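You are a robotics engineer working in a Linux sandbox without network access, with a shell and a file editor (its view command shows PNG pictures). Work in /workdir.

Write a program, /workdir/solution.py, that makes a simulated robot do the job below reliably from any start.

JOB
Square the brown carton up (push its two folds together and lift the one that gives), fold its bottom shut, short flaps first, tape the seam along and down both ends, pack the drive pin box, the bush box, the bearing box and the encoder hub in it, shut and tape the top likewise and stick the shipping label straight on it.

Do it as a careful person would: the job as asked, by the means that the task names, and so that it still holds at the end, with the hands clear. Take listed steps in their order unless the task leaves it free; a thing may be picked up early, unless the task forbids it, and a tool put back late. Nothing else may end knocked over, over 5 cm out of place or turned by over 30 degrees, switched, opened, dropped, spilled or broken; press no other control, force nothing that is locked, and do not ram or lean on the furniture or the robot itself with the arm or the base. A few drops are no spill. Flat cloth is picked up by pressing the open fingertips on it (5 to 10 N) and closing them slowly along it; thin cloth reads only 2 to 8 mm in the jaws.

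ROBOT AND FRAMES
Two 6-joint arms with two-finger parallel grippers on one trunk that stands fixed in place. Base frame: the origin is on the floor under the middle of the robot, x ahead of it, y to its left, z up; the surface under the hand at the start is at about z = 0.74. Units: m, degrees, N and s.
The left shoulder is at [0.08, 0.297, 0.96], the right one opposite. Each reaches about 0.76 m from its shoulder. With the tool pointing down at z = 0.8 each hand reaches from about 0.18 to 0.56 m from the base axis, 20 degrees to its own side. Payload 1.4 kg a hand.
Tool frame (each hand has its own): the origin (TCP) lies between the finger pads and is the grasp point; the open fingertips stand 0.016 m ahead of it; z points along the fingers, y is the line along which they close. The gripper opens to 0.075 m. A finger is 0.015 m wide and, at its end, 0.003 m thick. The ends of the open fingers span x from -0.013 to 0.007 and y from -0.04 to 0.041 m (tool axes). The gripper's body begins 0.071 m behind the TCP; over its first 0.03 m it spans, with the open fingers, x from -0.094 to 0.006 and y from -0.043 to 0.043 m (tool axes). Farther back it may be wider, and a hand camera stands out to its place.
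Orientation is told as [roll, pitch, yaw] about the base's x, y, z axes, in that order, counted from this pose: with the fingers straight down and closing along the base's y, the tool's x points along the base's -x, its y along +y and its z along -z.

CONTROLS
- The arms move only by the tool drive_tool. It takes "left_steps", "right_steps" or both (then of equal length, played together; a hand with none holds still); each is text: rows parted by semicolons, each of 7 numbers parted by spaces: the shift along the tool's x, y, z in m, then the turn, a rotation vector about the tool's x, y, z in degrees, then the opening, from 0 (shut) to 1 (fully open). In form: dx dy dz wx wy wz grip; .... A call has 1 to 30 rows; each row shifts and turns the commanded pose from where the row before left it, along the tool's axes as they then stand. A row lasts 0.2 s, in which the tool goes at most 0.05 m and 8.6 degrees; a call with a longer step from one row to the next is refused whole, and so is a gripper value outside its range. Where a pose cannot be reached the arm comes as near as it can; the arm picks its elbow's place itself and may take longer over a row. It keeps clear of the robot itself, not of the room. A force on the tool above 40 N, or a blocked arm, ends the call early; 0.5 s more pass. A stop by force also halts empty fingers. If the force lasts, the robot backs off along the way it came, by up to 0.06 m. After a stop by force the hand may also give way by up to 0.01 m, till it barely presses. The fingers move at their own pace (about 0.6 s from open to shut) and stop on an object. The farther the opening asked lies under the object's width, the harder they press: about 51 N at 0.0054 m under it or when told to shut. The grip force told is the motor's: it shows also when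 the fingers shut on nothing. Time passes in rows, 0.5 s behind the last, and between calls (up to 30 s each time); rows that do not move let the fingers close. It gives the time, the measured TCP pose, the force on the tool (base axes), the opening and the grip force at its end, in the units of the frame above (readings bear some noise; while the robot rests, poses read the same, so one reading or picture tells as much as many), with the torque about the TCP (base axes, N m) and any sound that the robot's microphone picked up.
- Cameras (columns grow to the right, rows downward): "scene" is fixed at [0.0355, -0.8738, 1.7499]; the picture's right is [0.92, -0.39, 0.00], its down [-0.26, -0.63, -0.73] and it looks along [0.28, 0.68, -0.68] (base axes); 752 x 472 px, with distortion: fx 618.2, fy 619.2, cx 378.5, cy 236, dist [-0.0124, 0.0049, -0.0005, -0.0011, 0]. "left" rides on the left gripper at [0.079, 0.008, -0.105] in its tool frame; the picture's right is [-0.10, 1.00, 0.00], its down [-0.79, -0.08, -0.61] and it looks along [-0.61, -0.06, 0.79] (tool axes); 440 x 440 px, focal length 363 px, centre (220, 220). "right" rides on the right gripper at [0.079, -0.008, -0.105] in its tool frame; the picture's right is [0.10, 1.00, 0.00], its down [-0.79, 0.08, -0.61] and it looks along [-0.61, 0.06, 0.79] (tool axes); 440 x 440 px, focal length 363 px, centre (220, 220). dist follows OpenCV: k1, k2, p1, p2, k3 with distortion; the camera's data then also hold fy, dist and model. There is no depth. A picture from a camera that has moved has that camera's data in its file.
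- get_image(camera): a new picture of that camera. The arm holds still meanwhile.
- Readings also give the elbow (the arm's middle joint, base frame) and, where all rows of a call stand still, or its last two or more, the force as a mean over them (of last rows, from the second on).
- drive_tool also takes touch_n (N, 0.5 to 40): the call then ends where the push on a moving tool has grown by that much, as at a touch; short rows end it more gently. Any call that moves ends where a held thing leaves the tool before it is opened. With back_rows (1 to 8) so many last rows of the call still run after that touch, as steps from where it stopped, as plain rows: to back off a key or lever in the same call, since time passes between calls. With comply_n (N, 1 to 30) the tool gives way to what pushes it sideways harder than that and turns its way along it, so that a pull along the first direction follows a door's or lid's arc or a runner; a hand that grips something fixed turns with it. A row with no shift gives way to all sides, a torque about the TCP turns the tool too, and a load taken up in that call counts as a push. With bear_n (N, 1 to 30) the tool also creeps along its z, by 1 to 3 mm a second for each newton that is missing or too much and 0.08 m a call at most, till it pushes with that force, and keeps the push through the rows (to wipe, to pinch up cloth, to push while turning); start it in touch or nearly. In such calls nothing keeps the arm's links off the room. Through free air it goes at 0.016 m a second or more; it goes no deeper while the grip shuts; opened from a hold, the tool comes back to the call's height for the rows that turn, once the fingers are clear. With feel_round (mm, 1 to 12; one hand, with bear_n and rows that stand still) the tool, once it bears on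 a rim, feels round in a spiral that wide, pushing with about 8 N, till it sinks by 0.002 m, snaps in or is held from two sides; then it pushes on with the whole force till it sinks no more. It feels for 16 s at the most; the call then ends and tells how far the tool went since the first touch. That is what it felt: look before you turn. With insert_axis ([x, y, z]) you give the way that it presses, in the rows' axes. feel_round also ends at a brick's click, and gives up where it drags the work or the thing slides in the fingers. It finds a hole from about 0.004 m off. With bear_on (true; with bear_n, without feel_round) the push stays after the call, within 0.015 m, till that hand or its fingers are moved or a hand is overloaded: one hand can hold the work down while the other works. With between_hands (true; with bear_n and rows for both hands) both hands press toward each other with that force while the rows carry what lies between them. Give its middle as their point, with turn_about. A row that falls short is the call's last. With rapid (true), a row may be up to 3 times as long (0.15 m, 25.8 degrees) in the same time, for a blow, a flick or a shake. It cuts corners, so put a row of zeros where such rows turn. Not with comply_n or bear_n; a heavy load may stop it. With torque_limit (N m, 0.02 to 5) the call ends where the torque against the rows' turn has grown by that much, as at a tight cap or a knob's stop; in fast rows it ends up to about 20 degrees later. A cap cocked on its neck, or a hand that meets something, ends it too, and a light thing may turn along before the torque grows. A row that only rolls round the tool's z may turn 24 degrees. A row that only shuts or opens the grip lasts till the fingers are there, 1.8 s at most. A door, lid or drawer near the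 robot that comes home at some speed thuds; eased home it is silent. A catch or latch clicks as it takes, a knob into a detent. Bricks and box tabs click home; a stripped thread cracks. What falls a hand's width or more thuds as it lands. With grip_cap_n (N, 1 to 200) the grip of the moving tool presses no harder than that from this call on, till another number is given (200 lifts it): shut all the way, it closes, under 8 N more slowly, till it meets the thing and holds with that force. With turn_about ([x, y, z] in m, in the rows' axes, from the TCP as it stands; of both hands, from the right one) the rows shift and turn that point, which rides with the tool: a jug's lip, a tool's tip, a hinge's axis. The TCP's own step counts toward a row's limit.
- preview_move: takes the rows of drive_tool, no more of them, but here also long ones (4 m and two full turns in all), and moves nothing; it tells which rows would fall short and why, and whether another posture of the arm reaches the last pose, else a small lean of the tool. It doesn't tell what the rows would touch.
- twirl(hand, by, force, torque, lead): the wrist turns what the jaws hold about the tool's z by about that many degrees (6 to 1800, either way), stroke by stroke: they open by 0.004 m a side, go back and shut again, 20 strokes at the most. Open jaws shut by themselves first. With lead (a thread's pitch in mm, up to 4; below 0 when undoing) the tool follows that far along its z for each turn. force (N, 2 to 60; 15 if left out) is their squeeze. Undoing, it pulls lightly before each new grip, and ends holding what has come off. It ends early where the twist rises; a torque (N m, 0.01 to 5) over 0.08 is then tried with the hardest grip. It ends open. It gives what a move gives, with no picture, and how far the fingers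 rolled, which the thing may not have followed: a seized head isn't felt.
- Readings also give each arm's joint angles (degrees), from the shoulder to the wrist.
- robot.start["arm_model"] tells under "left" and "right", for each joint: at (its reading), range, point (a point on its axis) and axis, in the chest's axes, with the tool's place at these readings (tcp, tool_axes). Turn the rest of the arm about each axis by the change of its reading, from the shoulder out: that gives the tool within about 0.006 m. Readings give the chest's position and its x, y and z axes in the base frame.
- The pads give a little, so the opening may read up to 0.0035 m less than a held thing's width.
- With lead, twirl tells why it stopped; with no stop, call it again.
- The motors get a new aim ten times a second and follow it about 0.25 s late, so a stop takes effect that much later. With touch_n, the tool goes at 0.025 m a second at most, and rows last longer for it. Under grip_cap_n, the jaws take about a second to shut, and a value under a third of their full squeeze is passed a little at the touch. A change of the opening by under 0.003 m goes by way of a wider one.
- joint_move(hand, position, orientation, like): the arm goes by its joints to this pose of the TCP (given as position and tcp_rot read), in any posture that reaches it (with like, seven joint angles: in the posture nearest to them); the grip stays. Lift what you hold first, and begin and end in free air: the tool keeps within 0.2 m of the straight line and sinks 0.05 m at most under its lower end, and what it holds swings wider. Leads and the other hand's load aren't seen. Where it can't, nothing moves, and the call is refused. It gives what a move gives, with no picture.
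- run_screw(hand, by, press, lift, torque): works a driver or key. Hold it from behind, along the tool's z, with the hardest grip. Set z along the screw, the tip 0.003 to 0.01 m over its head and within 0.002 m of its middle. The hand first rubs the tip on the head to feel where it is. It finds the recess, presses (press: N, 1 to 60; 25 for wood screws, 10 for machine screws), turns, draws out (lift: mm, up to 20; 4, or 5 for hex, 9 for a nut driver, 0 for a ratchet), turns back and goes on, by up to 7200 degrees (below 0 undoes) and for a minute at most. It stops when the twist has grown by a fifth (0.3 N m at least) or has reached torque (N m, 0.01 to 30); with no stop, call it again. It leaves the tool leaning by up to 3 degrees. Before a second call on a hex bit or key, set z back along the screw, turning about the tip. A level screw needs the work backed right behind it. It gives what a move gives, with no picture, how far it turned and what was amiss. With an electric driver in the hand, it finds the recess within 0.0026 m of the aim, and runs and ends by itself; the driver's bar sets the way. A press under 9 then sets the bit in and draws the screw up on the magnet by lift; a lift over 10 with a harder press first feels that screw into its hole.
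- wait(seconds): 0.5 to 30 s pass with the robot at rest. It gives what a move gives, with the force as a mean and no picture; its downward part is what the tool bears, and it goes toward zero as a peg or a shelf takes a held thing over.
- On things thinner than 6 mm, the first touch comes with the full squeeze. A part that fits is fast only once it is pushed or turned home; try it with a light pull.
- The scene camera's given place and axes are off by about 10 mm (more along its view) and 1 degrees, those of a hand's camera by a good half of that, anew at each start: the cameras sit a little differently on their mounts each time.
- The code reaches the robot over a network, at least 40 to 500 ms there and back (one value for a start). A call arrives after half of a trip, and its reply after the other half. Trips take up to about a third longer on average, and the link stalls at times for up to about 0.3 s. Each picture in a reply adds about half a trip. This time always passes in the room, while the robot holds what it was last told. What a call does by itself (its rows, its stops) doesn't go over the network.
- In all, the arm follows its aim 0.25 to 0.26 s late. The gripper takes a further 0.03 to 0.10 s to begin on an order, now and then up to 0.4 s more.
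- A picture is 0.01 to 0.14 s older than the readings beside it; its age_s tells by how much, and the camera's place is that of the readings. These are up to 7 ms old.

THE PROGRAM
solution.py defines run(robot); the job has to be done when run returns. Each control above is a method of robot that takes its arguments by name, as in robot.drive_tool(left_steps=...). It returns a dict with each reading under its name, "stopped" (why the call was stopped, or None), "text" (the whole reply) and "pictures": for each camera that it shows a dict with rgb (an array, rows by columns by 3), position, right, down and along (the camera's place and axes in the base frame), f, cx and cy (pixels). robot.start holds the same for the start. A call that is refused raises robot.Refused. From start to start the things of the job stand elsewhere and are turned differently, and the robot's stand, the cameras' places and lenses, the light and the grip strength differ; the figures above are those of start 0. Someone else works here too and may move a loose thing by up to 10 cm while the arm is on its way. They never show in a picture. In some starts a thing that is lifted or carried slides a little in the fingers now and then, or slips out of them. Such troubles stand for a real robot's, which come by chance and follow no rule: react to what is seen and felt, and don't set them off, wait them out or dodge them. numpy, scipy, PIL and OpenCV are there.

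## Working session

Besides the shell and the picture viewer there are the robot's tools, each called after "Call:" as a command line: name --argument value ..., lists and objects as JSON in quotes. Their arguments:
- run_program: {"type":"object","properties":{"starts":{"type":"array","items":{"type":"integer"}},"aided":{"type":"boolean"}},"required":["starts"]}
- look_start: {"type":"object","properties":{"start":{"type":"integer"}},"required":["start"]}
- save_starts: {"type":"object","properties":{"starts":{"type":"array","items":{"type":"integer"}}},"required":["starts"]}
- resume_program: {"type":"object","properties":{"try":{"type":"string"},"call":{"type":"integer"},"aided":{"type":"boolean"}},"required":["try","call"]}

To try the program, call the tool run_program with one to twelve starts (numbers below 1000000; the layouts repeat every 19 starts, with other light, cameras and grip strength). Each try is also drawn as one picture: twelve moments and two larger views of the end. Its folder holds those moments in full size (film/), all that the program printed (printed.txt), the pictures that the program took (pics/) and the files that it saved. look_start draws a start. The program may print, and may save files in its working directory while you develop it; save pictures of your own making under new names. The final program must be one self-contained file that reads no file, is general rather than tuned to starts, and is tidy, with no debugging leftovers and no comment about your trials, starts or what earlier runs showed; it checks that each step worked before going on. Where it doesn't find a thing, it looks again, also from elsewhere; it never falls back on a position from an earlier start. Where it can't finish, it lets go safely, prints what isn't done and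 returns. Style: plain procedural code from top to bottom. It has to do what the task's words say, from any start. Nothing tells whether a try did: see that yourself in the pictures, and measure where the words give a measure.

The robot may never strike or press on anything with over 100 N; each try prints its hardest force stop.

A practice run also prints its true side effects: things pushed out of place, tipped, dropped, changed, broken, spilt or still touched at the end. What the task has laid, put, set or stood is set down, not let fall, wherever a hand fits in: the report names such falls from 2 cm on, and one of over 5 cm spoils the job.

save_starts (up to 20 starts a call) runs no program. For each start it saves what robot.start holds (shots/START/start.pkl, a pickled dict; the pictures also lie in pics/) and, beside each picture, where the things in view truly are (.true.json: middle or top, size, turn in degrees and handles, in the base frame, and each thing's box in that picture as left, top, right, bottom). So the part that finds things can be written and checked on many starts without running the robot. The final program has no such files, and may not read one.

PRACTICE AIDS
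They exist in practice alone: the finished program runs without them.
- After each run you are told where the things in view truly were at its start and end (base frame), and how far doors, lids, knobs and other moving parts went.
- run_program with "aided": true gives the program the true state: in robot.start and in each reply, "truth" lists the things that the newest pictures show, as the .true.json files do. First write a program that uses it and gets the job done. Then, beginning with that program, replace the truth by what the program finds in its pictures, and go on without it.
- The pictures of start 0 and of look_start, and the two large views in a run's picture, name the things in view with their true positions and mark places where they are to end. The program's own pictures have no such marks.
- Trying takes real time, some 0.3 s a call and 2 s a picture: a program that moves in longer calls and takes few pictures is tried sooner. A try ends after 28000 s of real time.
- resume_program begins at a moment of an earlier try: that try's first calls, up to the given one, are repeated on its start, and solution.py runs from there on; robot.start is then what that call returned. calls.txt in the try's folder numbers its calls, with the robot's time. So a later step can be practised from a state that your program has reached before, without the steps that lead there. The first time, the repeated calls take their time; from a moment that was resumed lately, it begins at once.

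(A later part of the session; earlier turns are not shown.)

```bash
cd /workdir; cat dev/a_arm.py dev/b_room.py
```

```text
import re

import numpy as np
import cv2
from scipy.spatial.distance import cdist
from scipy.spatial.transform import Rotation

HANDS = ('left', 'right')
X, Y, Z = np.eye(3)
TABLE = 0.74
S = {}


class Failed(Exception):
    pass


def check(holds, trouble):
    if not holds and S['rehearsal'] is None:
        raise Failed(trouble)


# ---------------------------------------------------------------- geometry

def rx(a):
    c, s = np.cos(np.radians(a)), np.sin(np.radians(a))
    return np.array([[1, 0, 0], [0, c, -s], [0, s, c]])


def ry(a):
    c, s = np.cos(np.radians(a)), np.sin(np.radians(a))
    return np.array([[c, 0, s], [0, 1, 0], [-s, 0, c]])


def rz(a):
    c, s = np.cos(np.radians(a)), np.sin(np.radians(a))
    return np.array([[c, -s, 0], [s, c, 0], [0, 0, 1]])


def vec(*v):
    return np.array(v, float)


def norm(v):
    return float(np.linalg.norm(v))


def unit(v):
    return np.asarray(v, float) / norm(v)


def cross(a, b):
    return np.array([a[1] * b[2] - a[2] * b[1], a[2] * b[0] - a[0] * b[2], a[0] * b[1] - a[1] * b[0]])


def wrap(a, period=360):
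    return (a + period / 2) % period - period / 2


def turn(v):
    """Rotation matrix of a rotation vector in degrees."""
    return cv2.Rodrigues(np.radians(np.asarray(v, float)))[0]


def turn_of(R):
    return Rotation.from_matrix(R).as_rotvec(degrees=True)


def frame(z, x=None, y=None):
    z = unit(z)
    if x is None:
        x = cross(y, z)
    x = unit(x - z * np.dot(x, z))
    return np.column_stack([x, cross(z, x), z])


def rpy(roll, pitch, yaw):
    return rz(yaw) @ ry(pitch) @ rx(roll) @ np.diag([-1.0, 1, -1])


def between(a, b, t):
    return a[0] + (b[0] - a[0]) * t, a[1] @ turn(turn_of(a[1].T @ b[1]) * t)


# ---------------------------------------------------------------- arm model
# The left arm is worked out as the mirror image of the right one.

LIMITS = np.array([[-148, 173], [-88, 118], [25, 175], [-88, 88], [2, 178], [-118, 118]], float)
SIDE = {'left': np.diag([1.0, -1, 1]), 'right': np.eye(3)}
ROOT = vec(0.06, -0.3, 0.96)
FLANGE = np.array([[0, 0, 1.0], [0, 1, 0], [-1, 0, 0]])
# What calibration finds: the zero errors of the joints, the shift and tilt of each arm's foot, each camera's mount.
ZERO, FOOT, MOUNT = {}, {}, {}
FLEX = vec(0, 0.03, 0.02, 0.43, 0.58, 0.61)     # degrees per N m, beyond the motors
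PLAY = vec(0, 0.09, 0, 0.12, 0.13, 0.18)        # degrees
SOFT = vec(0.1, 0.1, 0.2, 4.6, 5.7, 5.7)        # degrees per N m, of the servos


def set_errors(h, e):
    """e: joint zeros (degrees), shift (mm) and tilt of the foot, shift and turn of the camera."""
    s = SIDE[h][1, 1]
    ZERO[h] = e[:6]
    FOOT[h] = e[6:9] / 1000, rx(e[9]) @ ry(e[10])
    MOUNT[h] = (vec(0.079, -0.008 * s, -0.105) + e[11:14] / 1000,
                frame(vec(-0.609, 0.06 * s, 0.791), x=vec(0.097 * s, 0.995, 0)) @ turn(e[14:17]))


def chain(q):
    """Tool pose, and origins and axes of the joints, of the right arm."""
    R1 = rz(q[0])
    p2 = ROOT + 0.02 * R1[:, 0]
    p3 = p2 + R1 @ ry(q[1])[:, 2] * 0.264
    p4 = p3 + R1 @ ry(q[1] + q[2] - 90) @ vec(0.245, 0, 0.06)
    R4 = R1 @ ry(q[1] + q[2] + q[3] - 90)
    p5 = p4 + 0.074 * R4[:, 0]
    R6 = R4 @ rz(90 - q[4]) @ rx(q[5])
    origins = np.array([ROOT, p2, p3, p4, p5, p5])
    axes = np.array([Z, R1[:, 1], R1[:, 1], R1[:, 1], -R4[:, 2], R6[:, 0]])
    return p5 + R6 @ vec(0.1663, 0, -0.044), R6 @ FLANGE, origins, axes


def solve(p, R):
    """Joint angles of the right arm for a tool pose, or None."""
    w = p - R @ vec(0.044, 0, 0.1663) - ROOT
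    q1 = np.degrees(np.arctan2(w[1], w[0]))
    Q = rz(-q1) @ R @ FLANGE.T
    swing = np.degrees(np.arcsin(np.clip(Q[1, 0], -1, 1)))
    pitch = np.arctan2(-Q[2, 0], Q[0, 0])
    rest = rz(-swing) @ ry(-np.degrees(pitch)) @ Q
    r, z = np.hypot(w[0], w[1]) - 0.02 - 0.074 * np.cos(pitch), w[2] + 0.074 * np.sin(pitch)
    upper, fore = 0.264, np.hypot(0.245, 0.06)
    c = (r * r + z * z - upper ** 2 - fore ** 2) / (2 * upper * fore)
    if abs(c) > 1:
        return None
    bend = np.arccos(c)
    q2 = np.degrees(np.arctan2(r, z) - np.arctan2(fore * np.sin(bend), upper + fore * c))
    q3 = np.degrees(bend + np.arctan2(0.06, 0.245))
    return vec(q1, q2, q3, np.degrees(pitch) - q2 - q3 + 90, 90 - swing,
               np.degrees(np.arctan2(rest[2, 1], rest[1, 1])))


def mirror(h, p, R):
    return SIDE[h] @ p, SIDE[h] @ R @ SIDE[h]


def fk(h, q):
    """True tool pose for true joint angles."""
    p, R = chain(q)[:2]
    shift, tilt = FOOT[h]
    return mirror(h, ROOT + shift + tilt @ (p - ROOT), tilt @ R)


def ik(h, p, R):
    p, R = mirror(h, p, R)
    shift, tilt = FOOT[h]
    return solve(ROOT + tilt.T @ (p - ROOT - shift), tilt.T @ R)


def margin(h, p, R):
    """Degrees that the joints keep from their limits at a pose."""
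    q = ik(h, p, R)
    if q is None:
        return -99.0
    q = q - ZERO[h]
    return min((q - LIMITS[:, 0]).min(), (LIMITS[:, 1] - q).min())


def torques(h, q, force=None, at=None):
    """Joint torques from the arm's own weight, and from its load and an outer force at a tool point."""
    p, R, origins, axes = chain(q)

    def of(F, P):
        return (np.cross(P - origins, F) * axes).sum(1)

    masses = ((1.24, origins[1:3].mean(0), 2), (0.85, origins[2:4].mean(0), 3),
              (0.46, origins[4] - 0.055 * axes[4], 4), (0.35, origins[4], 5), (0.6, p + R @ vec(-0.04, 0, -0.1), 6))
    own = sum(of(-9.81 * m * Z, c) * (np.arange(6) < n) for m, c, n in masses)
    weight, centre = S['load'][h]
    load = of(-weight * Z, p + R @ SIDE[h] @ centre)
    return own, load, 0 * load if force is None else of(SIDE[h] @ force, p + R @ SIDE[h] @ at)


def slack(torque):
    return FLEX * torque + PLAY * np.tanh(torque / 0.05)


def reading(h):
    return np.array(S['reply'][h + '_position'], float), rpy(*S['reply'][h + '_tcp_rot'])


def joints(h):
    q = solve(*mirror(h, *reading(h)))
    told = np.array(S['reply'][h + '_joint angles'])[[0, 1, 3, 4, 5, 6]]
    return told if q is None or np.abs(q - told).max() > 3 else q


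def bent_joints(h):
    """Joint angles with what the links yield under the present load."""
    q = joints(h)
    own, load, _ = torques(h, q)
    sent = solve(*mirror(h, *S['sent'][h]))
    if sent is not None:
        give = (q - sent)[3:]
        bent = np.sign(give) * np.maximum(np.abs(give) - 0.5, 0) / SOFT[3:]
        load[3:] = np.where(np.abs(bent - load[3:]) < 0.2, load[3:], bent)
    return q + slack(own + load)


def pose(h):
    """Where the tool truly is."""
    return fk(h, bent_joints(h) + ZERO[h])


def point(h, at):
    p, R = pose(h)
    return p + R @ at


def order(h, p, R, push=None, at=None):
    """The command that brings the tool truly to a pose while its point 'at' pushes with a force."""
    q = ik(h, p, R)
    if q is None:
        raise Failed('a pose is out of reach of the %s arm' % h)
    own, load, outer = torques(h, q, None if push is None else -push, at)
    return mirror(h, *chain(q - ZERO[h] - slack(own + load + outer) - SOFT * (load + outer))[:2])


# ---------------------------------------------------------------- moving

def begin(robot):
    S.update(robot=robot, reply=robot.start, rehearsal=None, room={}, load={}, held={}, holding={}, grasp={})
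    for h in HANDS:
        set_errors(h, np.zeros(17))
        bear(h, None)
    S['sent'] = {h: reading(h) for h in HANDS}
    S['goal'] = {h: pose(h) for h in HANDS}
    S['grip'] = {h: min(1.0, gap(h) / 0.075) for h in HANDS}


def bear(h, name, weight=0.0, centre=0 * Z, balls=np.zeros((0, 4))):
    """Notes what a hand holds: its weight, its middle and its bulk in the tool's axes."""
    S['holding'][h], S['load'][h], S['held'][h] = name, (weight, centre), balls


def gap(h):
    return S['reply'][h + '_finger_gap']


def resync(h):
    """After a stop, give the arm an absolute command again: the pose where it stands."""
    S['sent'][h] = reading(h)
    S['goal'][h] = pose(h)
    r = S['reply']
    try:
        S['reply'] = S['robot'].joint_move(hand=h, position=list(r[h + '_position']), like=list(r[h + '_joint angles']),
                                           orientation=list(r[h + '_tcp_rot']))
    except S['robot'].Refused as e:
        print(e)


def drive(paths, grips=None, step=0.04, swing=7.0, hold=0, restarts=3):
    """Lead the hands through equally many waypoints (p, R) or (p, R, push, at)."""
    grips = {h: (grips or {}).get(h, S['grip'][h]) for h in paths}
    if S['rehearsal'] is not None:
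        return imagine(paths, grips)
    last = {h: S['sent'][h] for h in paths}
    rows = []
    for k, points in enumerate(zip(*paths.values())):
        aim = {h: order(h, *w) for h, w in zip(paths, points)}
        n = int(max(max(norm(aim[h][0] - last[h][0]) / step, norm(turn_of(last[h][1].T @ aim[h][1])) / swing)
                    for h in paths)) + 1
        rows += [(k, {h: between(last[h], aim[h], (i + 1) / n) for h in paths}) for i in range(n)]
        last = aim
    rows += rows[-1:] * hold
    for first in range(0, len(rows), 30):
        lines = {h: [] for h in paths}
        for _, row in rows[first:first + 30]:
            for h, (p, R) in row.items():
                p0, R0 = S['sent'][h]
                lines[h].append('%.6f %.6f %.6f %.4f %.4f %.4f %.4f' % (*(R0.T @ (p - p0)), *turn_of(R0.T @ R), grips[h]))
                S['sent'][h], S['grip'][h] = (p, R), grips[h]
        S['reply'] = S['robot'].drive_tool(**{h + '_steps': '; '.join(lines[h]) for h in paths})
        if S['reply']['stopped'] or 'short' in S['reply']['text']:
            trouble = S['reply']['stopped'] or 'a move fell short'
            for h in paths:
                resync(h)
            flap_lost = re.search(r'row (\d+) \((\w+) hand\): the held thing left', trouble)
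            if not (restarts and flap_lost and S['holding'][flap_lost[2]] is None):
                raise Failed(trouble)
            k = rows[min(first + int(flap_lost[1]), len(rows)) - 1][0]
            return drive({h: paths[h][k:] for h in paths}, grips, step, swing, hold, restarts - 1)
    for h in paths:
        S['goal'][h] = paths[h][-1][:2]


def go(left=None, right=None, grips=None, **options):
    """Straight move of one or both hands."""
    aim = {h: w for h, w in zip(HANDS, (left, right)) if w is not None}
    drive({h: [w] for h, w in aim.items()}, grips, **options)


def both(path_of, **options):
    drive({h: path_of(h) for h in HANDS}, **options)


def tip(P, R, at, push=None):
    """The waypoint at which a point of the tool is at P."""
    return P - R @ at, R, push, at


def shifted(w, by):
    return w[0] + by, w[1]


def grip(h, opening):
    S['grip'][h] = opening
    if S['rehearsal'] is None:
        S['reply'] = S['robot'].drive_tool(**{h + '_steps': '0 0 0 0 0 0 %.4f' % opening})


def pause(seconds=0.5):
    S['reply'] = S['robot'].wait(seconds=seconds)


# ---------------------------------------------------------------- keeping clear
# Arms and what they hold are sets of balls (x, y, z, radius); the room is a set of boxes (middle, axes, half sizes).

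FINGER = np.array([(0.005, 0.003, 0.015), (0.005, 0.006, 0), (0.005, 0.009, -0.015), (0.005, 0.016, -0.03),
                   (0.005, 0.023, -0.045), (0.005, 0.03, -0.06), (-0.01, 0.003, 0.015), (-0.021, 0.005, 0.003),
                   (-0.032, 0.007, -0.01), (-0.044, 0.01, -0.023), (-0.055, 0.013, -0.035), (-0.078, 0.018, -0.052),
                   (-0.1, 0.022, -0.062), (-0.05, 0.03, -0.065)])
PALM = np.array([(x, y, -0.083, 0.013) for x in (-0.088, -0.065, -0.04, -0.01) for y in (-0.033, 0, 0.033)]
                + [(-0.044, 0, z, 0.031) for z in (-0.11, -0.13, -0.15, -0.17, -0.185)]
                + [(x, 0, -0.125, 0.009) for x in (0, 0.02, 0.04, 0.06)] + [(0.086, 0, -0.118, 0.02)])
TRUNK = [(vec(0.03, 0, 0.868), np.eye(3), vec(0.12, 0.46, 0.033)), (vec(-0.05, 0, 1.4), np.eye(3), vec(0.055, 0.06, 0.55))]
OTHER = {'left': 'right', 'right': 'left'}


def moved(balls, p, R):
    return np.column_stack([balls[:, :3] @ R.T + p, balls[:, 3]])


def body(h, q, opening):
    """Balls of the hand with its load, and of the arm from the wrist back to the shoulder."""
    jaw = np.vstack([FINGER, FINGER * (1, 0, 1)]) + 0.0375 * opening * Y
    jaws = np.column_stack([np.vstack([jaw, jaw * (1, -1, 1)]), np.full(2 * len(jaw), 0.001)])
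    p, R, (_, p2, p3, p4, p5, _), axes = chain(q)
    elbow = p3 + 0.06 * rz(q[0]) @ ry(q[1] + q[2] - 90)[:, 2]
    arm = [(*(p5 - 0.065 * axes[4]), 0.04), (*((p4 + p5) / 2 - 0.04 * axes[4]), 0.035), (*p4, 0.038), (*p3, 0.05)]
    arm += [(*(p4 + t * (elbow - p4)), 0.035) for t in (0.15, 0.32, 0.49, 0.66, 0.83, 1)]
    arm += [(*(p2 + t * (p3 - p2)), 0.04) for t in (0.8, 0.6, 0.4, 0.2, 0)] + [(*(p2 - 0.04 * Z), 0.045)]
    shift, tilt = FOOT[h]
    foot = SIDE[h] @ (ROOT + shift - tilt @ ROOT), SIDE[h] @ tilt
    tool = foot[0] + foot[1] @ p, foot[1] @ R @ SIDE[h]
    return moved(np.vstack([jaws, PALM, S['held'][h]]), *tool), moved(np.array(arm), *foot)


def box_gap(balls, boxes):
    if not boxes:
        return 1.0
    middle, axes, half = (np.array(part) for part in zip(*boxes))
    d = np.abs((balls[:, :3] - middle[:, None]) @ axes) - half[:, None]
    return (np.linalg.norm(np.maximum(d, 0), axis=2) + np.minimum(d.max(axis=2), 0) - balls[:, 3]).min()


def ball_gap(a, b):
    return (cdist(a[:, :3], b[:, :3]) - a[:, 3:] - b[:, 3]).min()


def obstacles(*but):
    return [box for name, boxes in S['room'].items() if name not in but for box in boxes]


def other_arm(h):
    o = OTHER[h]
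    return np.vstack(body(o, joints(o) + ZERO[o], S['grip'][o]))


def own_gap(hand, arm):
    return min(box_gap(np.vstack([hand, arm[:3]]), TRUNK), box_gap(hand[:4 * len(FINGER)], TRUNK) - 0.012, ball_gap(hand, arm[10:]))


def clearance(h, q, opening, boxes, other):
    hand, arm = body(h, q, opening)
    front = np.vstack([hand, arm[:10]])
    stretch = (chain(q)[2][4] - ROOT) @ rz(q[0])[:, 0]
    return min(box_gap(front, boxes), own_gap(hand, arm), (front[:, 2] - front[:, 3]).min() - TABLE,
               ball_gap(front, other) - 0.012, stretch - 0.06)


def route(h, goal, opening):
    """Joint angles along a free way to a pose."""
    start, end = ik(h, *S['goal'][h]), ik(h, *goal[:2])
    if end is None:
        raise Failed('a pose is out of reach of the %s arm' % h)
    boxes, other = obstacles(), other_arm(h)
    ends = [clearance(h, q, opening, boxes, other) for q in (start, end)]
    steps = np.arange(1, 24)
    wanted = np.minimum(0.03, np.minimum(ends[0] + 0.003 * steps, ends[1] + 0.003 * steps[::-1]) - 0.004)

    def judge(vias):
        corners = np.array([start, *vias, end])
        length = np.cumsum([0, *np.abs(np.diff(corners, axis=0)).max(axis=1) + 0.01])
        way = np.column_stack([np.interp(steps / 24 * length[-1], length, joint) for joint in corners.T])
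        gaps = np.array([clearance(h, q, opening, boxes, other) for q in way])
        lack = np.maximum(wanted - gaps, 0)
        return lack.sum() + 5e-5 * length[-1], lack.max(), gaps.min(), corners

    chance = np.random.default_rng(0)
    best = judge([start + (end - start) * t for t in (1 / 3, 2 / 3)])
    for attempt in range(400):
        if best[1] < 0.002 + 0.004 * (attempt // 100):
            break
        spread = chance.choice([4, 10, 25])
        vias = best[3][1:3] + spread * (chance.normal(size=(2, 6)) * chance.integers(0, 2, (2, 1)) + chance.normal(size=6) / 2)
        best = min(best, judge(np.clip(vias, LIMITS[:, 0] + 6, LIMITS[:, 1] - 6)), key=lambda b: b[0])
    if best[2] < min(0.004, *ends) - 0.006:
        raise Failed('no free way for the %s arm' % h)
    return [a + (b - a) * t for a, b in zip(best[3], best[3][1:])
            for t in np.linspace(0, 1, int(np.abs(b - a).max() / 5) + 2)[1:]]


def travel(left=None, right=None, opening=None):
    """Take the hands, one after the other, through free air to these poses."""
    for h, goal in zip(HANDS, (left, right)):
        if goal is not None:
            wide = S['grip'][h] if opening is None else opening
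            way = [goal] if S['rehearsal'] is not None else [fk(h, q) for q in route(h, goal, max(wide, S['grip'][h]))]
            drive({h: way}, {h: wide}, step=0.049, swing=8.5)


def imagine(paths, grips):
    """Stands in for a move during a rehearsal: notes how much play the arms keep, and what room they take."""
    for h, path in paths.items():
        for w in path:
            free = margin(h, *w[:2])
            if free < 0:
                raise Failed('out of reach')
            hand, arm = body(h, ik(h, *w[:2]), grips[h])
            room, o = own_gap(hand, arm), OTHER[h]
            if S['holding'][h]:
                room = min(room, ball_gap(hand, np.vstack(body(o, ik(o, *S['goal'][o]), S['grip'][o]))) - 0.005)
            S['rehearsal'].append((min(free / 10, room / 0.012), np.vstack([hand, arm[:10]])))
        S['goal'][h], S['grip'][h] = path[-1][:2], grips[h]


def rehearse(action, *arguments):
    """Goes through an action without moving. Gives its ease (1 is ample play, 0 none) and the balls that the arms sweep."""
    kept = {key: dict(S[key]) for key in ('goal', 'grip', 'load', 'held', 'holding', 'grasp')}
    S['rehearsal'] = record = [(1, np.array([[0, 0, 9.0, 0]]))]
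    try:
        action(*arguments)
    except Failed:
        record.append((-9, record[0][1]))
    S.update(kept, rehearsal=None)
    return min(r[0] for r in record), np.vstack([r[1] for r in record])


def ease(boxes, action, *arguments):
    play, balls = rehearse(action, *arguments)
    return play if play < 0 else min(play, box_gap(balls, boxes) / 0.012)


def choose(options, rate):
    """Of some (drawback, option) pairs, the option whose ease outweighs its drawback most. None if none will do."""
    best, chosen = -9, None
    for drawback, option in sorted(options, key=lambda pair: pair[0]):
        if 1 - drawback <= best:
            break
        mark = rate(option)
        if mark > 0.2 and min(mark, 1) - drawback > best:
            best, chosen = min(mark, 1) - drawback, option
    return chosen
```

```bash
cd /workdir; cat dev/f_hold.py dev/g_carton.py
```

```text
# ---------------------------------------------------------------- picking up and putting down
# A grasp is the tool's pose as seen from the place of the thing that it holds.

WIDTH = {'drive pin box': 0.042, 'bush box': 0.049, 'bearing box': 0.052, 'encoder hub': 0.025, 'tape gun': 0.021}
ROLLER = vec(0.143, -0.048, 0.029)


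def part_grasp(name, yaw=0, pitch=0):
    R = rpy(0, pitch, yaw)
    return (0.021 if name == 'bearing box' else 0.028) * Z + 0.004 * R[:, 0], R


def part_grasps(name, pitches=(0, -15, 15, -30, 30, -45)):
    yaws = range(0, 360, {'bearing box': 90, 'encoder hub': 20}.get(name, 180))
    return [(abs(pitch) / 100, part_grasp(name, yaw, pitch)) for yaw in yaws for pitch in pitches]


def gun_grasp(pitch, yaw):
    """The fingers take the handle just behind the roll, and lean toward the nose."""
    return vec(-0.053 if yaw else -0.058, -0.017, 0.023), rpy(0, -pitch, 0) @ rz(yaw)


TAPING_GRASP = gun_grasp(20, 180)


def hold(h, name, grasp):
    p, R = grasp
    weight, middle = (3.9, vec(0.022, 0.002, 0.029)) if name == 'tape gun' else (1.5, 0.013 * Z)
    bear(h, name, weight, R.T @ (middle - p), moved(stuffing(boxes_of(name, vec(0, 0, 0))), -R.T @ (p + TABLE * Z), R.T))
    S['grasp'][h] = grasp


def reach_down(h, w, opening):
    go(**{h: shifted(w, 0.09 * Z)})
    go(**{h: shifted(w, 0.035 * Z)}, grips={h: opening})
    go(**{h: w}, step=0.01)


def hover(h, name, w):
    """The pose above a grasp from which the hand's camera sees all of the thing."""
    high = shifted(w, 0.15 * Z)
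    return high if name == 'tape gun' and margin(h, *high) > 4 else shifted(w, 0.09 * Z)


def best_grasp(h, name, at, grasps):
    """The grasp and the opening with which a hand gets best at a thing in this place, or None."""
    boxes = obstacles(name)
    options = [(drawback + narrow, (grasp, opening)) for drawback, grasp in grasps
               for narrow, opening in ((0, 1), (0.25, (WIDTH[name] + 0.012) / 0.075))]
    return choose(options, lambda o: ease(boxes, reach_down, h, on(at, o[0]), o[1]))


def take_hold(h, name, grasps):
    """Looks at a thing once more from just above it, and grips it."""
    for _ in range(4):
        before = S['at'][name]
        way = best_grasp(h, name, before, grasps)
        check(way is not None, 'the %s hand cannot get at the %s' % (h, name))
        travel(**{h: hover(h, name, on(before, way[0]))}, opening=1)
        if not locate(name, [look(h)]):
            find(name)
        elif (np.abs(S['at'][name] - before) < (0.008, 0.008, 8)).all():
            reach_down(h, on(S['at'][name], way[0]), way[1])
            grip(h, 0)
            check(abs(gap(h) - WIDTH[name]) < 0.006, 'the fingers missed the ' + name)
            hold(h, name, way[0])
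            return forget(name)
    raise Failed('the %s is not to be made out from above' % name)


def lift(h, height):
    w = S['goal'][h]
    go(**{h: shifted(w, 0.03 * Z)}, step=0.015)
    go(**{h: shifted(w, height * Z)})
    check(gap(h) > 0.012, 'the %s slipped out of the fingers' % S['holding'][h])


def let_go(h, w):
    """Lowers what a hand holds till it stands, opens a little and draws back."""
    name = S['holding'][h]
    go(**{h: shifted(w, 0.015 * Z)}, step=0.03)
    go(**{h: shifted(w, 0.003 * Z)}, step=0.005)
    check(gap(h) > 0.012, 'the %s slipped out of the fingers' % name)
    bear(h, None)
    go(**{h: w})
    grip(h, (WIDTH[name] + 0.011) / 0.075)
    go(**{h: shifted(w, 0.04 * Z)}, step=0.015)


def set_down(h, at):
    name, w = S['holding'][h], on(at, S['grasp'][h])
    let_go(h, w)
    note(name, at)
    go(**{h: hover(h, name, w)}, grips={h: 1})
    if not locate(name, [look(h)]):
        find(name)


def put_down(h, at):
    travel(**{h: shifted(on(at, S['grasp'][h]), 0.06 * Z)})
    set_down(h, at)


def move_part(h, name, places, suits):
    """Carries a part to the best of these (drawback, place) pairs that lies free and suits."""
    def rate(at):
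        free = min(inland(at) - 0.03, box_gap(stuffing(boxes_of(name, at)), obstacles(name)) - 0.025) / 0.012
        free = free if free < 0.2 else min(free, ease(obstacles(name), reach_down, h, on(at, S['grasp'][h]), 1))
        return free if free < 0.2 else min(free, suits(at))

    take_hold(h, name, part_grasps(name))
    place = choose(places, rate)
    check(place is not None, 'no free place for the ' + name)
    lift(h, 0.06)
    put_down(h, place)


def slide_gun(grasp, start, end):
    """The gun is too long to be carried by this grasp: it stays on the table."""
    hold('right', 'tape gun', grasp)
    way = [start + t * vec(*(end - start)[:2], wrap(end[2] - start[2])) for t in np.linspace(0, 1, 6)]
    drive({'right': [on(at, grasp, 0.002) for at in way]}, step=0.012, swing=4)


def sliding_grasps(start, end):
    grasps = [(abs(pitch - 10) / 100, gun_grasp(pitch, yaw)) for pitch in (10, 25, 40) for yaw in (0, 180)]
    return [(drawback, g) for drawback, g in grasps if rehearse(slide_gun, g, start, end)[0] > 0.4]


def shift_gun(end):
    for _ in range(3):
        if norm((S['at']['tape gun'] - end)[:2]) < 0.012 and abs(wrap(S['at']['tape gun'][2] - end[2])) < 4:
            return
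        take_hold('right', 'tape gun', sliding_grasps(S['at']['tape gun'], end))
        slide_gun(S['grasp']['right'], S['at']['tape gun'], end)
        set_down('right', end)
    raise Failed('the tape gun does not stay where it is put')


# ---------------------------------------------------------------- the moves on the carton
# The wrists are soft, so a push is given as a force with its waypoint. The creases spring back and are bent too far.

OUT = {'left': 1, 'right': -1}
EDGE = {h: vec(-0.002, -0.003 * OUT[h], 0.016) for h in HANDS}     # the inner edge of the shut fingertips
ROLL = {'left': 22, 'right': 35}                                    # how the hands lean when they press the folds
PACKING = {'drive pin box': (0.036, 0, 16), 'bush box': (-0.027, 0, 0),     # across the carton, height, roll of the hand
           'bearing box': (-0.027, 0.03, 0), 'encoder hub': (0.036, 0.03, 5)}


def sin(a):
    return np.sin(np.radians(a))


def cos(a):
    return np.cos(np.radians(a))


def lean(C, h, roll, pitch=0):
    return C @ rpy(-OUT[h] * roll, pitch, 0)


def across(C, a, dip):
    """The left tool points along the seam and down, its jaws open across the seam and are turned about it by a."""
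    return C @ ry(a) @ frame(vec(0, -cos(dip), -sin(dip)), y=X)


def lag(h, w):
    """How far the working point of a waypoint is from where it should be."""
    return point(h, w[3]) - w[0] - w[1] @ w[3] if S['rehearsal'] is None else 0 * Z


def span():
    return norm(point('left', EDGE['left']) - point('right', EDGE['right']))


def fold(h, at, out, up, roll, pitch=0, push=0, down=0):
    """The shut fingertips beside the flat carton's fold."""
    o, C = placed(at, up + 0.008 * abs(sin(pitch)))
    return tip(o + C @ vec(-0.01, 0.12 + out if h == 'left' else -0.29 - out, 0), lean(C, h, roll, pitch), EDGE[h],
               -push * OUT[h] * C[:, 1] - down * Z)


def fold_posture(h, at):
    """The roll and pitch with which a hand gets at its fold."""
    options = [(abs(roll - 20) / 150 + abs(pitch) / 100, (roll, pitch)) for roll in (2, 10, 20, 30, 40) for pitch in (0, -15, -30, -45)]
    fixed = S['room']['leaflet'] + S['room']['label']
    posture = choose(options, lambda o: ease(fixed, drive, {h: [fold(h, at, 0.014, 0.05, *o), fold(h, at, 0.014, 0.003, *o)]}, {h: 0}))
    check(posture is not None, 'the %s hand cannot get at its fold' % h)
    return vec(*posture)


def meet_creases(spot, height):
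    """The folds give only if they are pressed right on their creases. The right hand feels the table to get that height."""
    def right(out, up, push=0, down=0):
        return fold('right', spot, out, up, ROLL['right'], 0, push, down)

    go(fold('left', spot, 0.001, 0.001, ROLL['left'], 0, 0, 3), right(0.004, 0.008), step=0.015)
    touch = right(0.014, 0.006 * sin(ROLL['right']), down=4)
    drive({'right': [right(0.014, 0.008), touch]}, step=0.005)
    up = height = height + np.clip(lag('right', touch)[2], -0.005, 0.005)
    for out in (0.01, 0.006, 0.003):
        go(right=right(out, up), step=0.005)
        up -= 0.8 * lag('right', right(out, height))[2]
    go(fold('left', spot, 0, 0.001, ROLL['left'], 0, 5, 3), right(0, up, 4), step=0.004)


def square(at, postures, spot):
    """Takes the flat carton between the fingertips, slides it to the spot, presses the folds together and lifts the right one."""
    def corner(h, wall, tilt, push, roll, middle=None, out=0 * Z, pitch=0):
        a, b = 0.242 * (sin(tilt) * Z - cos(tilt) * e), 0.172 * (sin(wall - tilt) * Z + cos(wall - tilt) * e)
        heel = o + 0.12 * e if middle is None else o + (middle - (a + b) @ e / 2) * e
        force = -OUT[h] * push * unit(a - b) - (3 * Z if h == 'left' and middle is None else 0)
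        return tip(heel + out + (a + 0.001 * Z if h == 'left' else b), lean(C, h, roll, pitch), EDGE[h], force)

    def beside(h, at, out, posture, push=0):
        return fold(h, at, out, 0.001 if h == 'left' else 0.006, *posture, push, 3 * (h == 'left'))

    travel(*(fold(h, at, 0.014, 0.05, *postures[h]) for h in HANDS), opening=0)
    still_there('flat carton')
    both(lambda h: [fold(h, at, 0.014, 0.014, *postures[h])], step=0.02)
    both(lambda h: [beside(h, at, 0.014, postures[h]), beside(h, at, 0, postures[h], 8)], step=0.008)
    check(0.397 < span() < 0.42, 'the fingertips missed the folds')
    both(lambda h: [beside(h, at + t * (spot - at), 0, postures[h] + t ** 3 * ((ROLL[h], 0) - postures[h]), 8)
                    for t in np.linspace(0.2, 1, 5)], step=0.01, swing=2.5)
    C = rz(spot[2])
    e, flat = -C[:, 1], span()
    check(0.397 < flat < 0.42, 'the fingertips lost the folds')
    spot = spot + sum(lag(h, beside(h, spot, 0, (ROLL[h], 0))) for h in HANDS) @ e / 2 * e
    o = placed(spot)[0] - 0.01 * C[:, 0]
    for force, height in ((21, 0.009), (25, 0.0075), (25, 0.0105), (26, 0.006)):
        meet_creases(spot, height)
        go(fold('left', spot, 0, 0.002, ROLL['left'], 0, force, 4), fold('right', spot, 0, height, ROLL['right'], 0, force), step=0.007)
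        go(right=fold('right', spot, -0.003, 0.037, ROLL['right'], 0, force), step=0.005)
        both(lambda h: [corner(h, wall, 0, push, ROLL[h]) for wall, push in ((15, 0.7 * force), (25, 12), (40, 7))], step=0.01)
        if span() < flat - 0.013:
            break
    check(flat - 0.038 < span() < flat - 0.013, 'the fold did not give')
    for stages, push, hold_rows in (([(55, 6, 27), (70, 15, 35), (90, 25, 45), (105, 32, 45), (120, 38, 45), (135, 43, 45), (140, 44, 45)], 4, 3),
                                    ([(130, 35, 40), (115, 22, 40), (100, 10, 40), (92, 0, 40)], 2, 0)):
        both(lambda h: [corner(h, wall, tilt, push, roll if h == 'left' else 35, 0.07) for wall, tilt, roll in stages], step=0.017, hold=hold_rows)
    go(corner('left', 92, 0, 0, 35, 0.07, 0.008 * Z - 0.025 * e), corner('right', 92, 0, 0, 38, 0.07, 0.06 * e - 0.006 * Z, -15), step=0.012)
    go(corner('left', 92, 0, 0, 40, 0.07, 0.033 * Z - 0.04 * e), corner('right', 92, 0, 0, 40, 0.07, 0.09 * e - 0.036 * Z, -35))


def squared_place(spot):
    return vec(*(placed(spot)[0] - 0.087 * rz(spot[2])[:, 1])[:2], spot[2])


def clamp(h, middle, yaw, a, off=0.0, force=0, roll=30):
    """A hand on its short wall: two open fingertips of the left one turn the carton about the shut ones of the right."""
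    C = rz(yaw)
    out = OUT[h] * C[:, 1]
    R, at = (across(C, a, 36), vec(-0.01, 0, 0.016)) if h == 'left' else (lean(C, h, roll, -50), EDGE[h])
    return tip(middle + (0.124 + off) * out, R, at, -force * out)


def carry_carton(at, tipped, to, tip_by):
    """Clamps the carton between the hands and takes it to another place, level or tipped on by a quarter turn."""
    start, end = (o + 0.013 * C[:, 2] for o, C in (carton_frame(at, tipped), carton_frame(to, tipped + tip_by)))
    first, roll = -50 * tip_by / 90, 40 if tipped == LYING else 30
    travel(left=clamp('left', start + 0.03 * Z, at[2], first, 0.06), opening=1)
    travel(right=clamp('right', start + 0.03 * Z, at[2], first, 0.06, roll=roll), opening=0)
    still_there()
    both(lambda h: [clamp(h, start, at[2], first, 0.025, roll=roll)])
    both(lambda h: [clamp(h, start, at[2], first, 0, 8, roll)], step=0.01)
    check(0.235 < norm(point('left', vec(-0.01, 0, 0.016)) - point('right', EDGE['right'])) < 0.265, 'the hands missed the walls')
    height = TABLE + 0.175 if tip_by else start[2] + 0.004
    both(lambda h: [clamp(h, vec(*(start + t * (end - start))[:2], height), at[2] + t * (to[2] - at[2]), first + t * tip_by,
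                          0, 8, roll + t * (30 - roll)) for t in np.linspace(0, 1, 10)], step=0.02 if tip_by else 0.012, swing=5)
    both(lambda h: [clamp(h, end - 0.002 * Z, to[2], first + tip_by, 0, 8)], step=0.01)
    both(lambda h: [clamp(h, end, to[2], first + tip_by, 0.03)], step=0.012)
    both(lambda h: [clamp(h, end + 0.03 * Z, to[2], first + tip_by, 0.06)])


def fold_short(at, rim):
    """Each hand folds its flap in, and then pinches it against the wall."""
    o, C = placed(at, rim - TABLE)
    o = o - 0.012 * C[:, 0]

    def flap(h, a, r=0.062, off=0.0, force=0, wide=0.075, brace=0):
        out = OUT[h] * C[:, 1]
        normal = cos(a) * out + sin(a) * Z
        roll, pitch = (np.interp(a, (0, 90), v) for v in (((30, 20), (-10, -10)) if h == 'left' else ((22, 20), (-42, -22))))
        return tip(o - 0.004 * Z + 0.12 * out + r * (cos(a) * Z - sin(a) * out) + (0.004 + off) * normal, lean(C, h, roll, pitch),
                   vec(-0.002, -OUT[h] * (wide / 2 + 0.003 * (a < 100)), 0.016), -force * normal - brace * out)

    def back(off, force=0):
        return tip(o - 0.018 * Z - (0.124 + off) * C[:, 1], lean(C, 'right', 25, -35), vec(-0.002, 0.0405, 0.016), force * C[:, 1])

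    def need(a):
        return min(6, a / 4)

    def pinch(h):
        for a, force, wide in ((150, 2, 0.045), (160, 1, 0.032), (165, 0, 0.023)):
            drive({h: [flap(h, a, 0.05, 0, force, wide)]}, {h: wide / 0.075}, step=0.006, hold=1)

    travel(flap('left', 0, 0.055, 0.05), back(0.05), opening=1)
    still_there()
    go(flap('left', -20, off=0.01), back(0.02))
    angles = np.arange(0, 121, 10)
    drive({'left': [flap('left', a, force=need(a)) for a in angles] + [flap('left', 135, 0.055, force=6)],
           'right': [back(0, need(a) * max(0, cos(a))) for a in angles] + [back(0.002)]}, step=0.012)
    pinch('left')
    drive({'right': [back(0.02), flap('right', -20, off=0.01)]}, step=0.025)
    drive({'right': [flap('right', a, force=need(a)) for a in angles] + [flap('right', 135, 0.055, force=6)],
           'left': [flap('left', 165, 0.05, 0, 0, 0.023, need(a) * cos(a)) for a in (*angles, 100)]}, step=0.012)
    pinch('right')
    both(lambda h: [flap(h, 135, 0.05)], grips={h: 1 for h in HANDS}, step=0.008)
    both(lambda h: [flap(h, 100), flap(h, 60), flap(h, 0, 0.075, 0.02)], step=0.025)


def fold_long(at, rim):
    """Folds the far flap and then the near one; in the end the left hand holds both down."""
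    o, C = placed(at, rim - TABLE)
    n, d = C[:, 0], C[:, 1]

    def flap(h, a, off=0.0, force=0, brace=0):
        out = OUT[h] * n
        normal = cos(a) * out + sin(a) * Z
        P = o - 0.002 * Z + 0.085 * out + np.interp(a, (45, 90), (0.068, 0.062)) * (cos(a) * Z - sin(a) * out) + (0.004 + off) * normal
        if h == 'left':
            R = across(C, min(20, a / 2), min(45, 35 + a / 4))
            return tip(P + 0.042 * d, R, vec(0.004, -0.0405, 0.016), -force * normal - brace * n)
        return tip(P + 0.015 * d, lean(C, h, 25, -35), vec(-0.008, 0, 0.016), -force * normal)

    def back(off, force=0):
        return tip(o - 0.036 * Z + 0.022 * d - (0.089 + off) * n, C @ rx(38) @ rpy(0, -53, 0), vec(-0.01, 0, 0.016), force * n)

    def straddle(u, z, force):
        return tip(o + 0.055 * d + u * n + z * Z, across(C, 0, 45), vec(0.004, 0, 0.016), -force * Z)

    def need(a):
        return min(8, a / 2.5)

    angles = np.linspace(0, 90, 10)
    travel(shifted(flap('left', 0, 0.03), 0.11 * d), shifted(back(0.03), 0.04 * Z - 0.2 * d), opening=1)
    still_there()
    go(flap('left', 0, 0.021), back(0.02))
    drive({'left': [flap('left', a, 0, need(a) + 8 * (a > 85)) for a in angles], 'right': [back(0, need(a) * cos(a)) for a in angles]}, step=0.012)
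    check(norm(lag('left', flap('left', 90))) < 0.022, 'the far long flap does not go down')
    go(right=back(0.02))
    go(right=flap('right', 0, 0.025), grips={'right': 0}, step=0.025)
    drive({'right': [flap('right', a, 0, need(a) + 4 * (a > 85)) for a in angles],
           'left': [flap('left', 90, 0, 16, need(a) * cos(a)) for a in angles]}, step=0.012)
    check(norm(lag('right', flap('right', 90))) < 0.022, 'the near long flap does not go down')
    go(left=straddle(0.06, 0.01, 4), step=0.008, swing=4)
    go(left=straddle(0.03, 0.008, 4), step=0.01)
    go(left=straddle(0, 0.008, 2), grips={'left': 0.6}, step=0.01)
    go(left=straddle(0, 0.002, 16), step=0.006)
    drive({'right': [flap('right', 90, 0.03), shifted(flap('right', 90, 0.07), -0.08 * d)]})


def run_tape(at, rim):
    """Rolls the tape up the right wall, along the seam and down the left wall, and tears it off."""
    o, C = placed(at, rim - TABLE)
    n, d = C[:, 0], C[:, 1]
    grasp = S['grasp']['right']
    nose = grasp[1].T @ (ROLLER - grasp[0])

    def gun(s, z, slope, along=0.0, down=0.0):
        G = frame(-n, x=-cos(slope) * d - sin(slope) * Z)
        return tip(o + s * d + z * Z, G @ grasp[1], nose, along * d - down * Z)

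    def roll(step, *points):
        drive({'right': [gun(*p) for p in points]}, step=step, swing=3)

    def roller():
        return (point('right', nose) - o) @ C

    def steady(z, force=0):
        R = C @ frame(rz(-121) @ vec(cos(29), 0, -sin(29)), x=-Z) @ rz(-55)
        return tip(o + 0.065 * n + 0.085 * d + z * Z, R, vec(0.003, 0, 0.016), -force * Z)

    travel(right=gun(-0.2, -0.02, 86))
    go(right=gun(-0.155, -0.06, 86), step=0.02)
    roll(0.006, (-0.136, -0.06, 86, 6))
    roll(0.008, (-0.136, -0.012, 86, 6), (-0.136, 0, 86, 4))
    roll(0.005, (-0.133, 0.01, 86, 2), (-0.122, 0.015, 86, 0.5, 1), (-0.116, 0.014, 85, 0, 5), (-0.105, 0.014, 84, 0, 7))
    roll(0.01, (-0.04, 0.014, 78, 0, 8))
    go(left=shifted(S['goal']['left'], 0.025 * Z), step=0.015)
    go(left=steady(0.03), grips={'left': 0})
    go(left=steady(0.003, 12), step=0.01)
    roll(0.01, *((s, 0.014, np.interp(s, (-0.04, 0.1), (78, 42)), 0, 7) for s in np.linspace(-0.02, 0.1, 7)))
    roll(0.008, (0.116, 0.014, 41, 0, 4), (0.124, 0.013, 40, 0, 2))
    for s in np.arange(0.132, 0.154, 0.004):
        roll(0.004, (s, 0.009, 40, 0, 0.8))
        if roller()[2] < 0.006:
            break
    roll(0.005, (s + 0.006, -0.002, 39), (s + 0.006, -0.014, 38))
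    roll(0.006, (s + 0.004, -0.016, 38, -2))
    s = np.clip(roller()[1], 0.125, 0.16)
    roll(0.006, (s, -0.016, 38, -5), (s, -0.06, 38, -5))
    roll(0.01, (s + 0.005, -0.06, 40), (s + 0.03, -0.05, 55))
    roll(0.015, (s + 0.055, 0.045, 75))
    go(left=steady(0.035), step=0.015)
    travel(left=HOME['left'], opening=1)
    drive({'right': [gun(0, 0.06, 86), gun(-0.2, 0.04, 86)]})


def packing_poses(name, at):
    """The right tool above the open carton, and where it sets a part down."""
    u, z, roll = PACKING[name]
    o, C = placed(at, 0.006 + z)
    p, R = on(vec(*(o + u * C[:, 0])[:2], at[2] - 90), part_grasp(name), 0.006 + z)
    heel, T = o + (u - 0.021) * C[:, 0], turn(-roll * C[:, 1])
    p, R = heel + T @ (p - heel), T @ R
    return (vec(p[0], p[1], TABLE + 0.232), R), (p, R)


def label_tool(P, yaw, dip=28):
    C = rz(yaw)
    return tip(P, frame(C @ ry(dip) @ X, x=C[:, 1]), vec(-0.002, 0, 0.016))


def peel_label(at):
    """Pinches the end that stands out from the feeder, and lifts the label off."""
    o, C = placed(at, 0.075)
    n, end = C[:, 0], o - 0.057 * C[:, 0]
    travel(left=label_tool(end - 0.04 * n + 0.05 * Z, at[2], 35), opening=0.3)
    go(left=label_tool(end - 0.02 * n + 0.004 * Z, at[2]), step=0.02)
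    go(left=label_tool(end + 0.015 * n, at[2]), step=0.008)
    grip('left', 0)
    drive({'left': [label_tool(end + 0.015 * n + 0.05 * Z, at[2]), label_tool(end - 0.01 * n + 0.13 * Z, at[2])]}, step=0.008)
    bear('left', 'label', balls=np.array([(x, y, z, 0.02) for x in (-0.02, 0.02) for y in (-0.02, 0.02) for z in (0.04, 0.07, 0.09)]))


def lay_label(at):
    """Sets the label's free end on the near long flap, lowers the rest round it and dabs it down."""
    o, C = placed(at, RIM[UPRIGHT] + 0.004 - TABLE)
    d, end = C[:, 1], o + C @ vec(-0.042, -0.025, 0)

    def arc(a, r=0.097):
        return label_tool(end + r * (cos(a) * d + sin(a) * Z), at[2] - 90)

    def dab(s, z, force=0):
        return tip(end + s * d + z * Z, C @ rpy(12, -10, 0), vec(-0.002, 0, 0.016), -force * Z)

    def dabs(*stations):
        drive({'right': [w for s in stations for w in (dab(s, 0.012), dab(s, -0.003, 6), dab(s, -0.003, 6), dab(s, 0.012))]}, step=0.007)

    travel(left=shifted(arc(48), 0.06 * Z))
    go(left=shifted(arc(48), 0.03 * Z))
    go(left=arc(48), step=0.008)
    drive({'left': [arc(a) for a in (40, 30, 20, 10, 4)]}, step=0.006)
    bear('left', None)
    travel(right=dab(0.01, 0.05), opening=0.4)
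    dabs(0.01, 0.03)
    go(right=dab(0.03, -0.003, 6), step=0.007)
    grip('left', 0.15)
    go(left=arc(4, 0.135), step=0.005)
    go(left=shifted(arc(4, 0.16), 0.06 * Z))
    travel(left=HOME['left'], opening=1)
    dabs(0.03, 0.05, 0.07, 0.088, 0.105)
    go(right=dab(0.105, 0.07))
```

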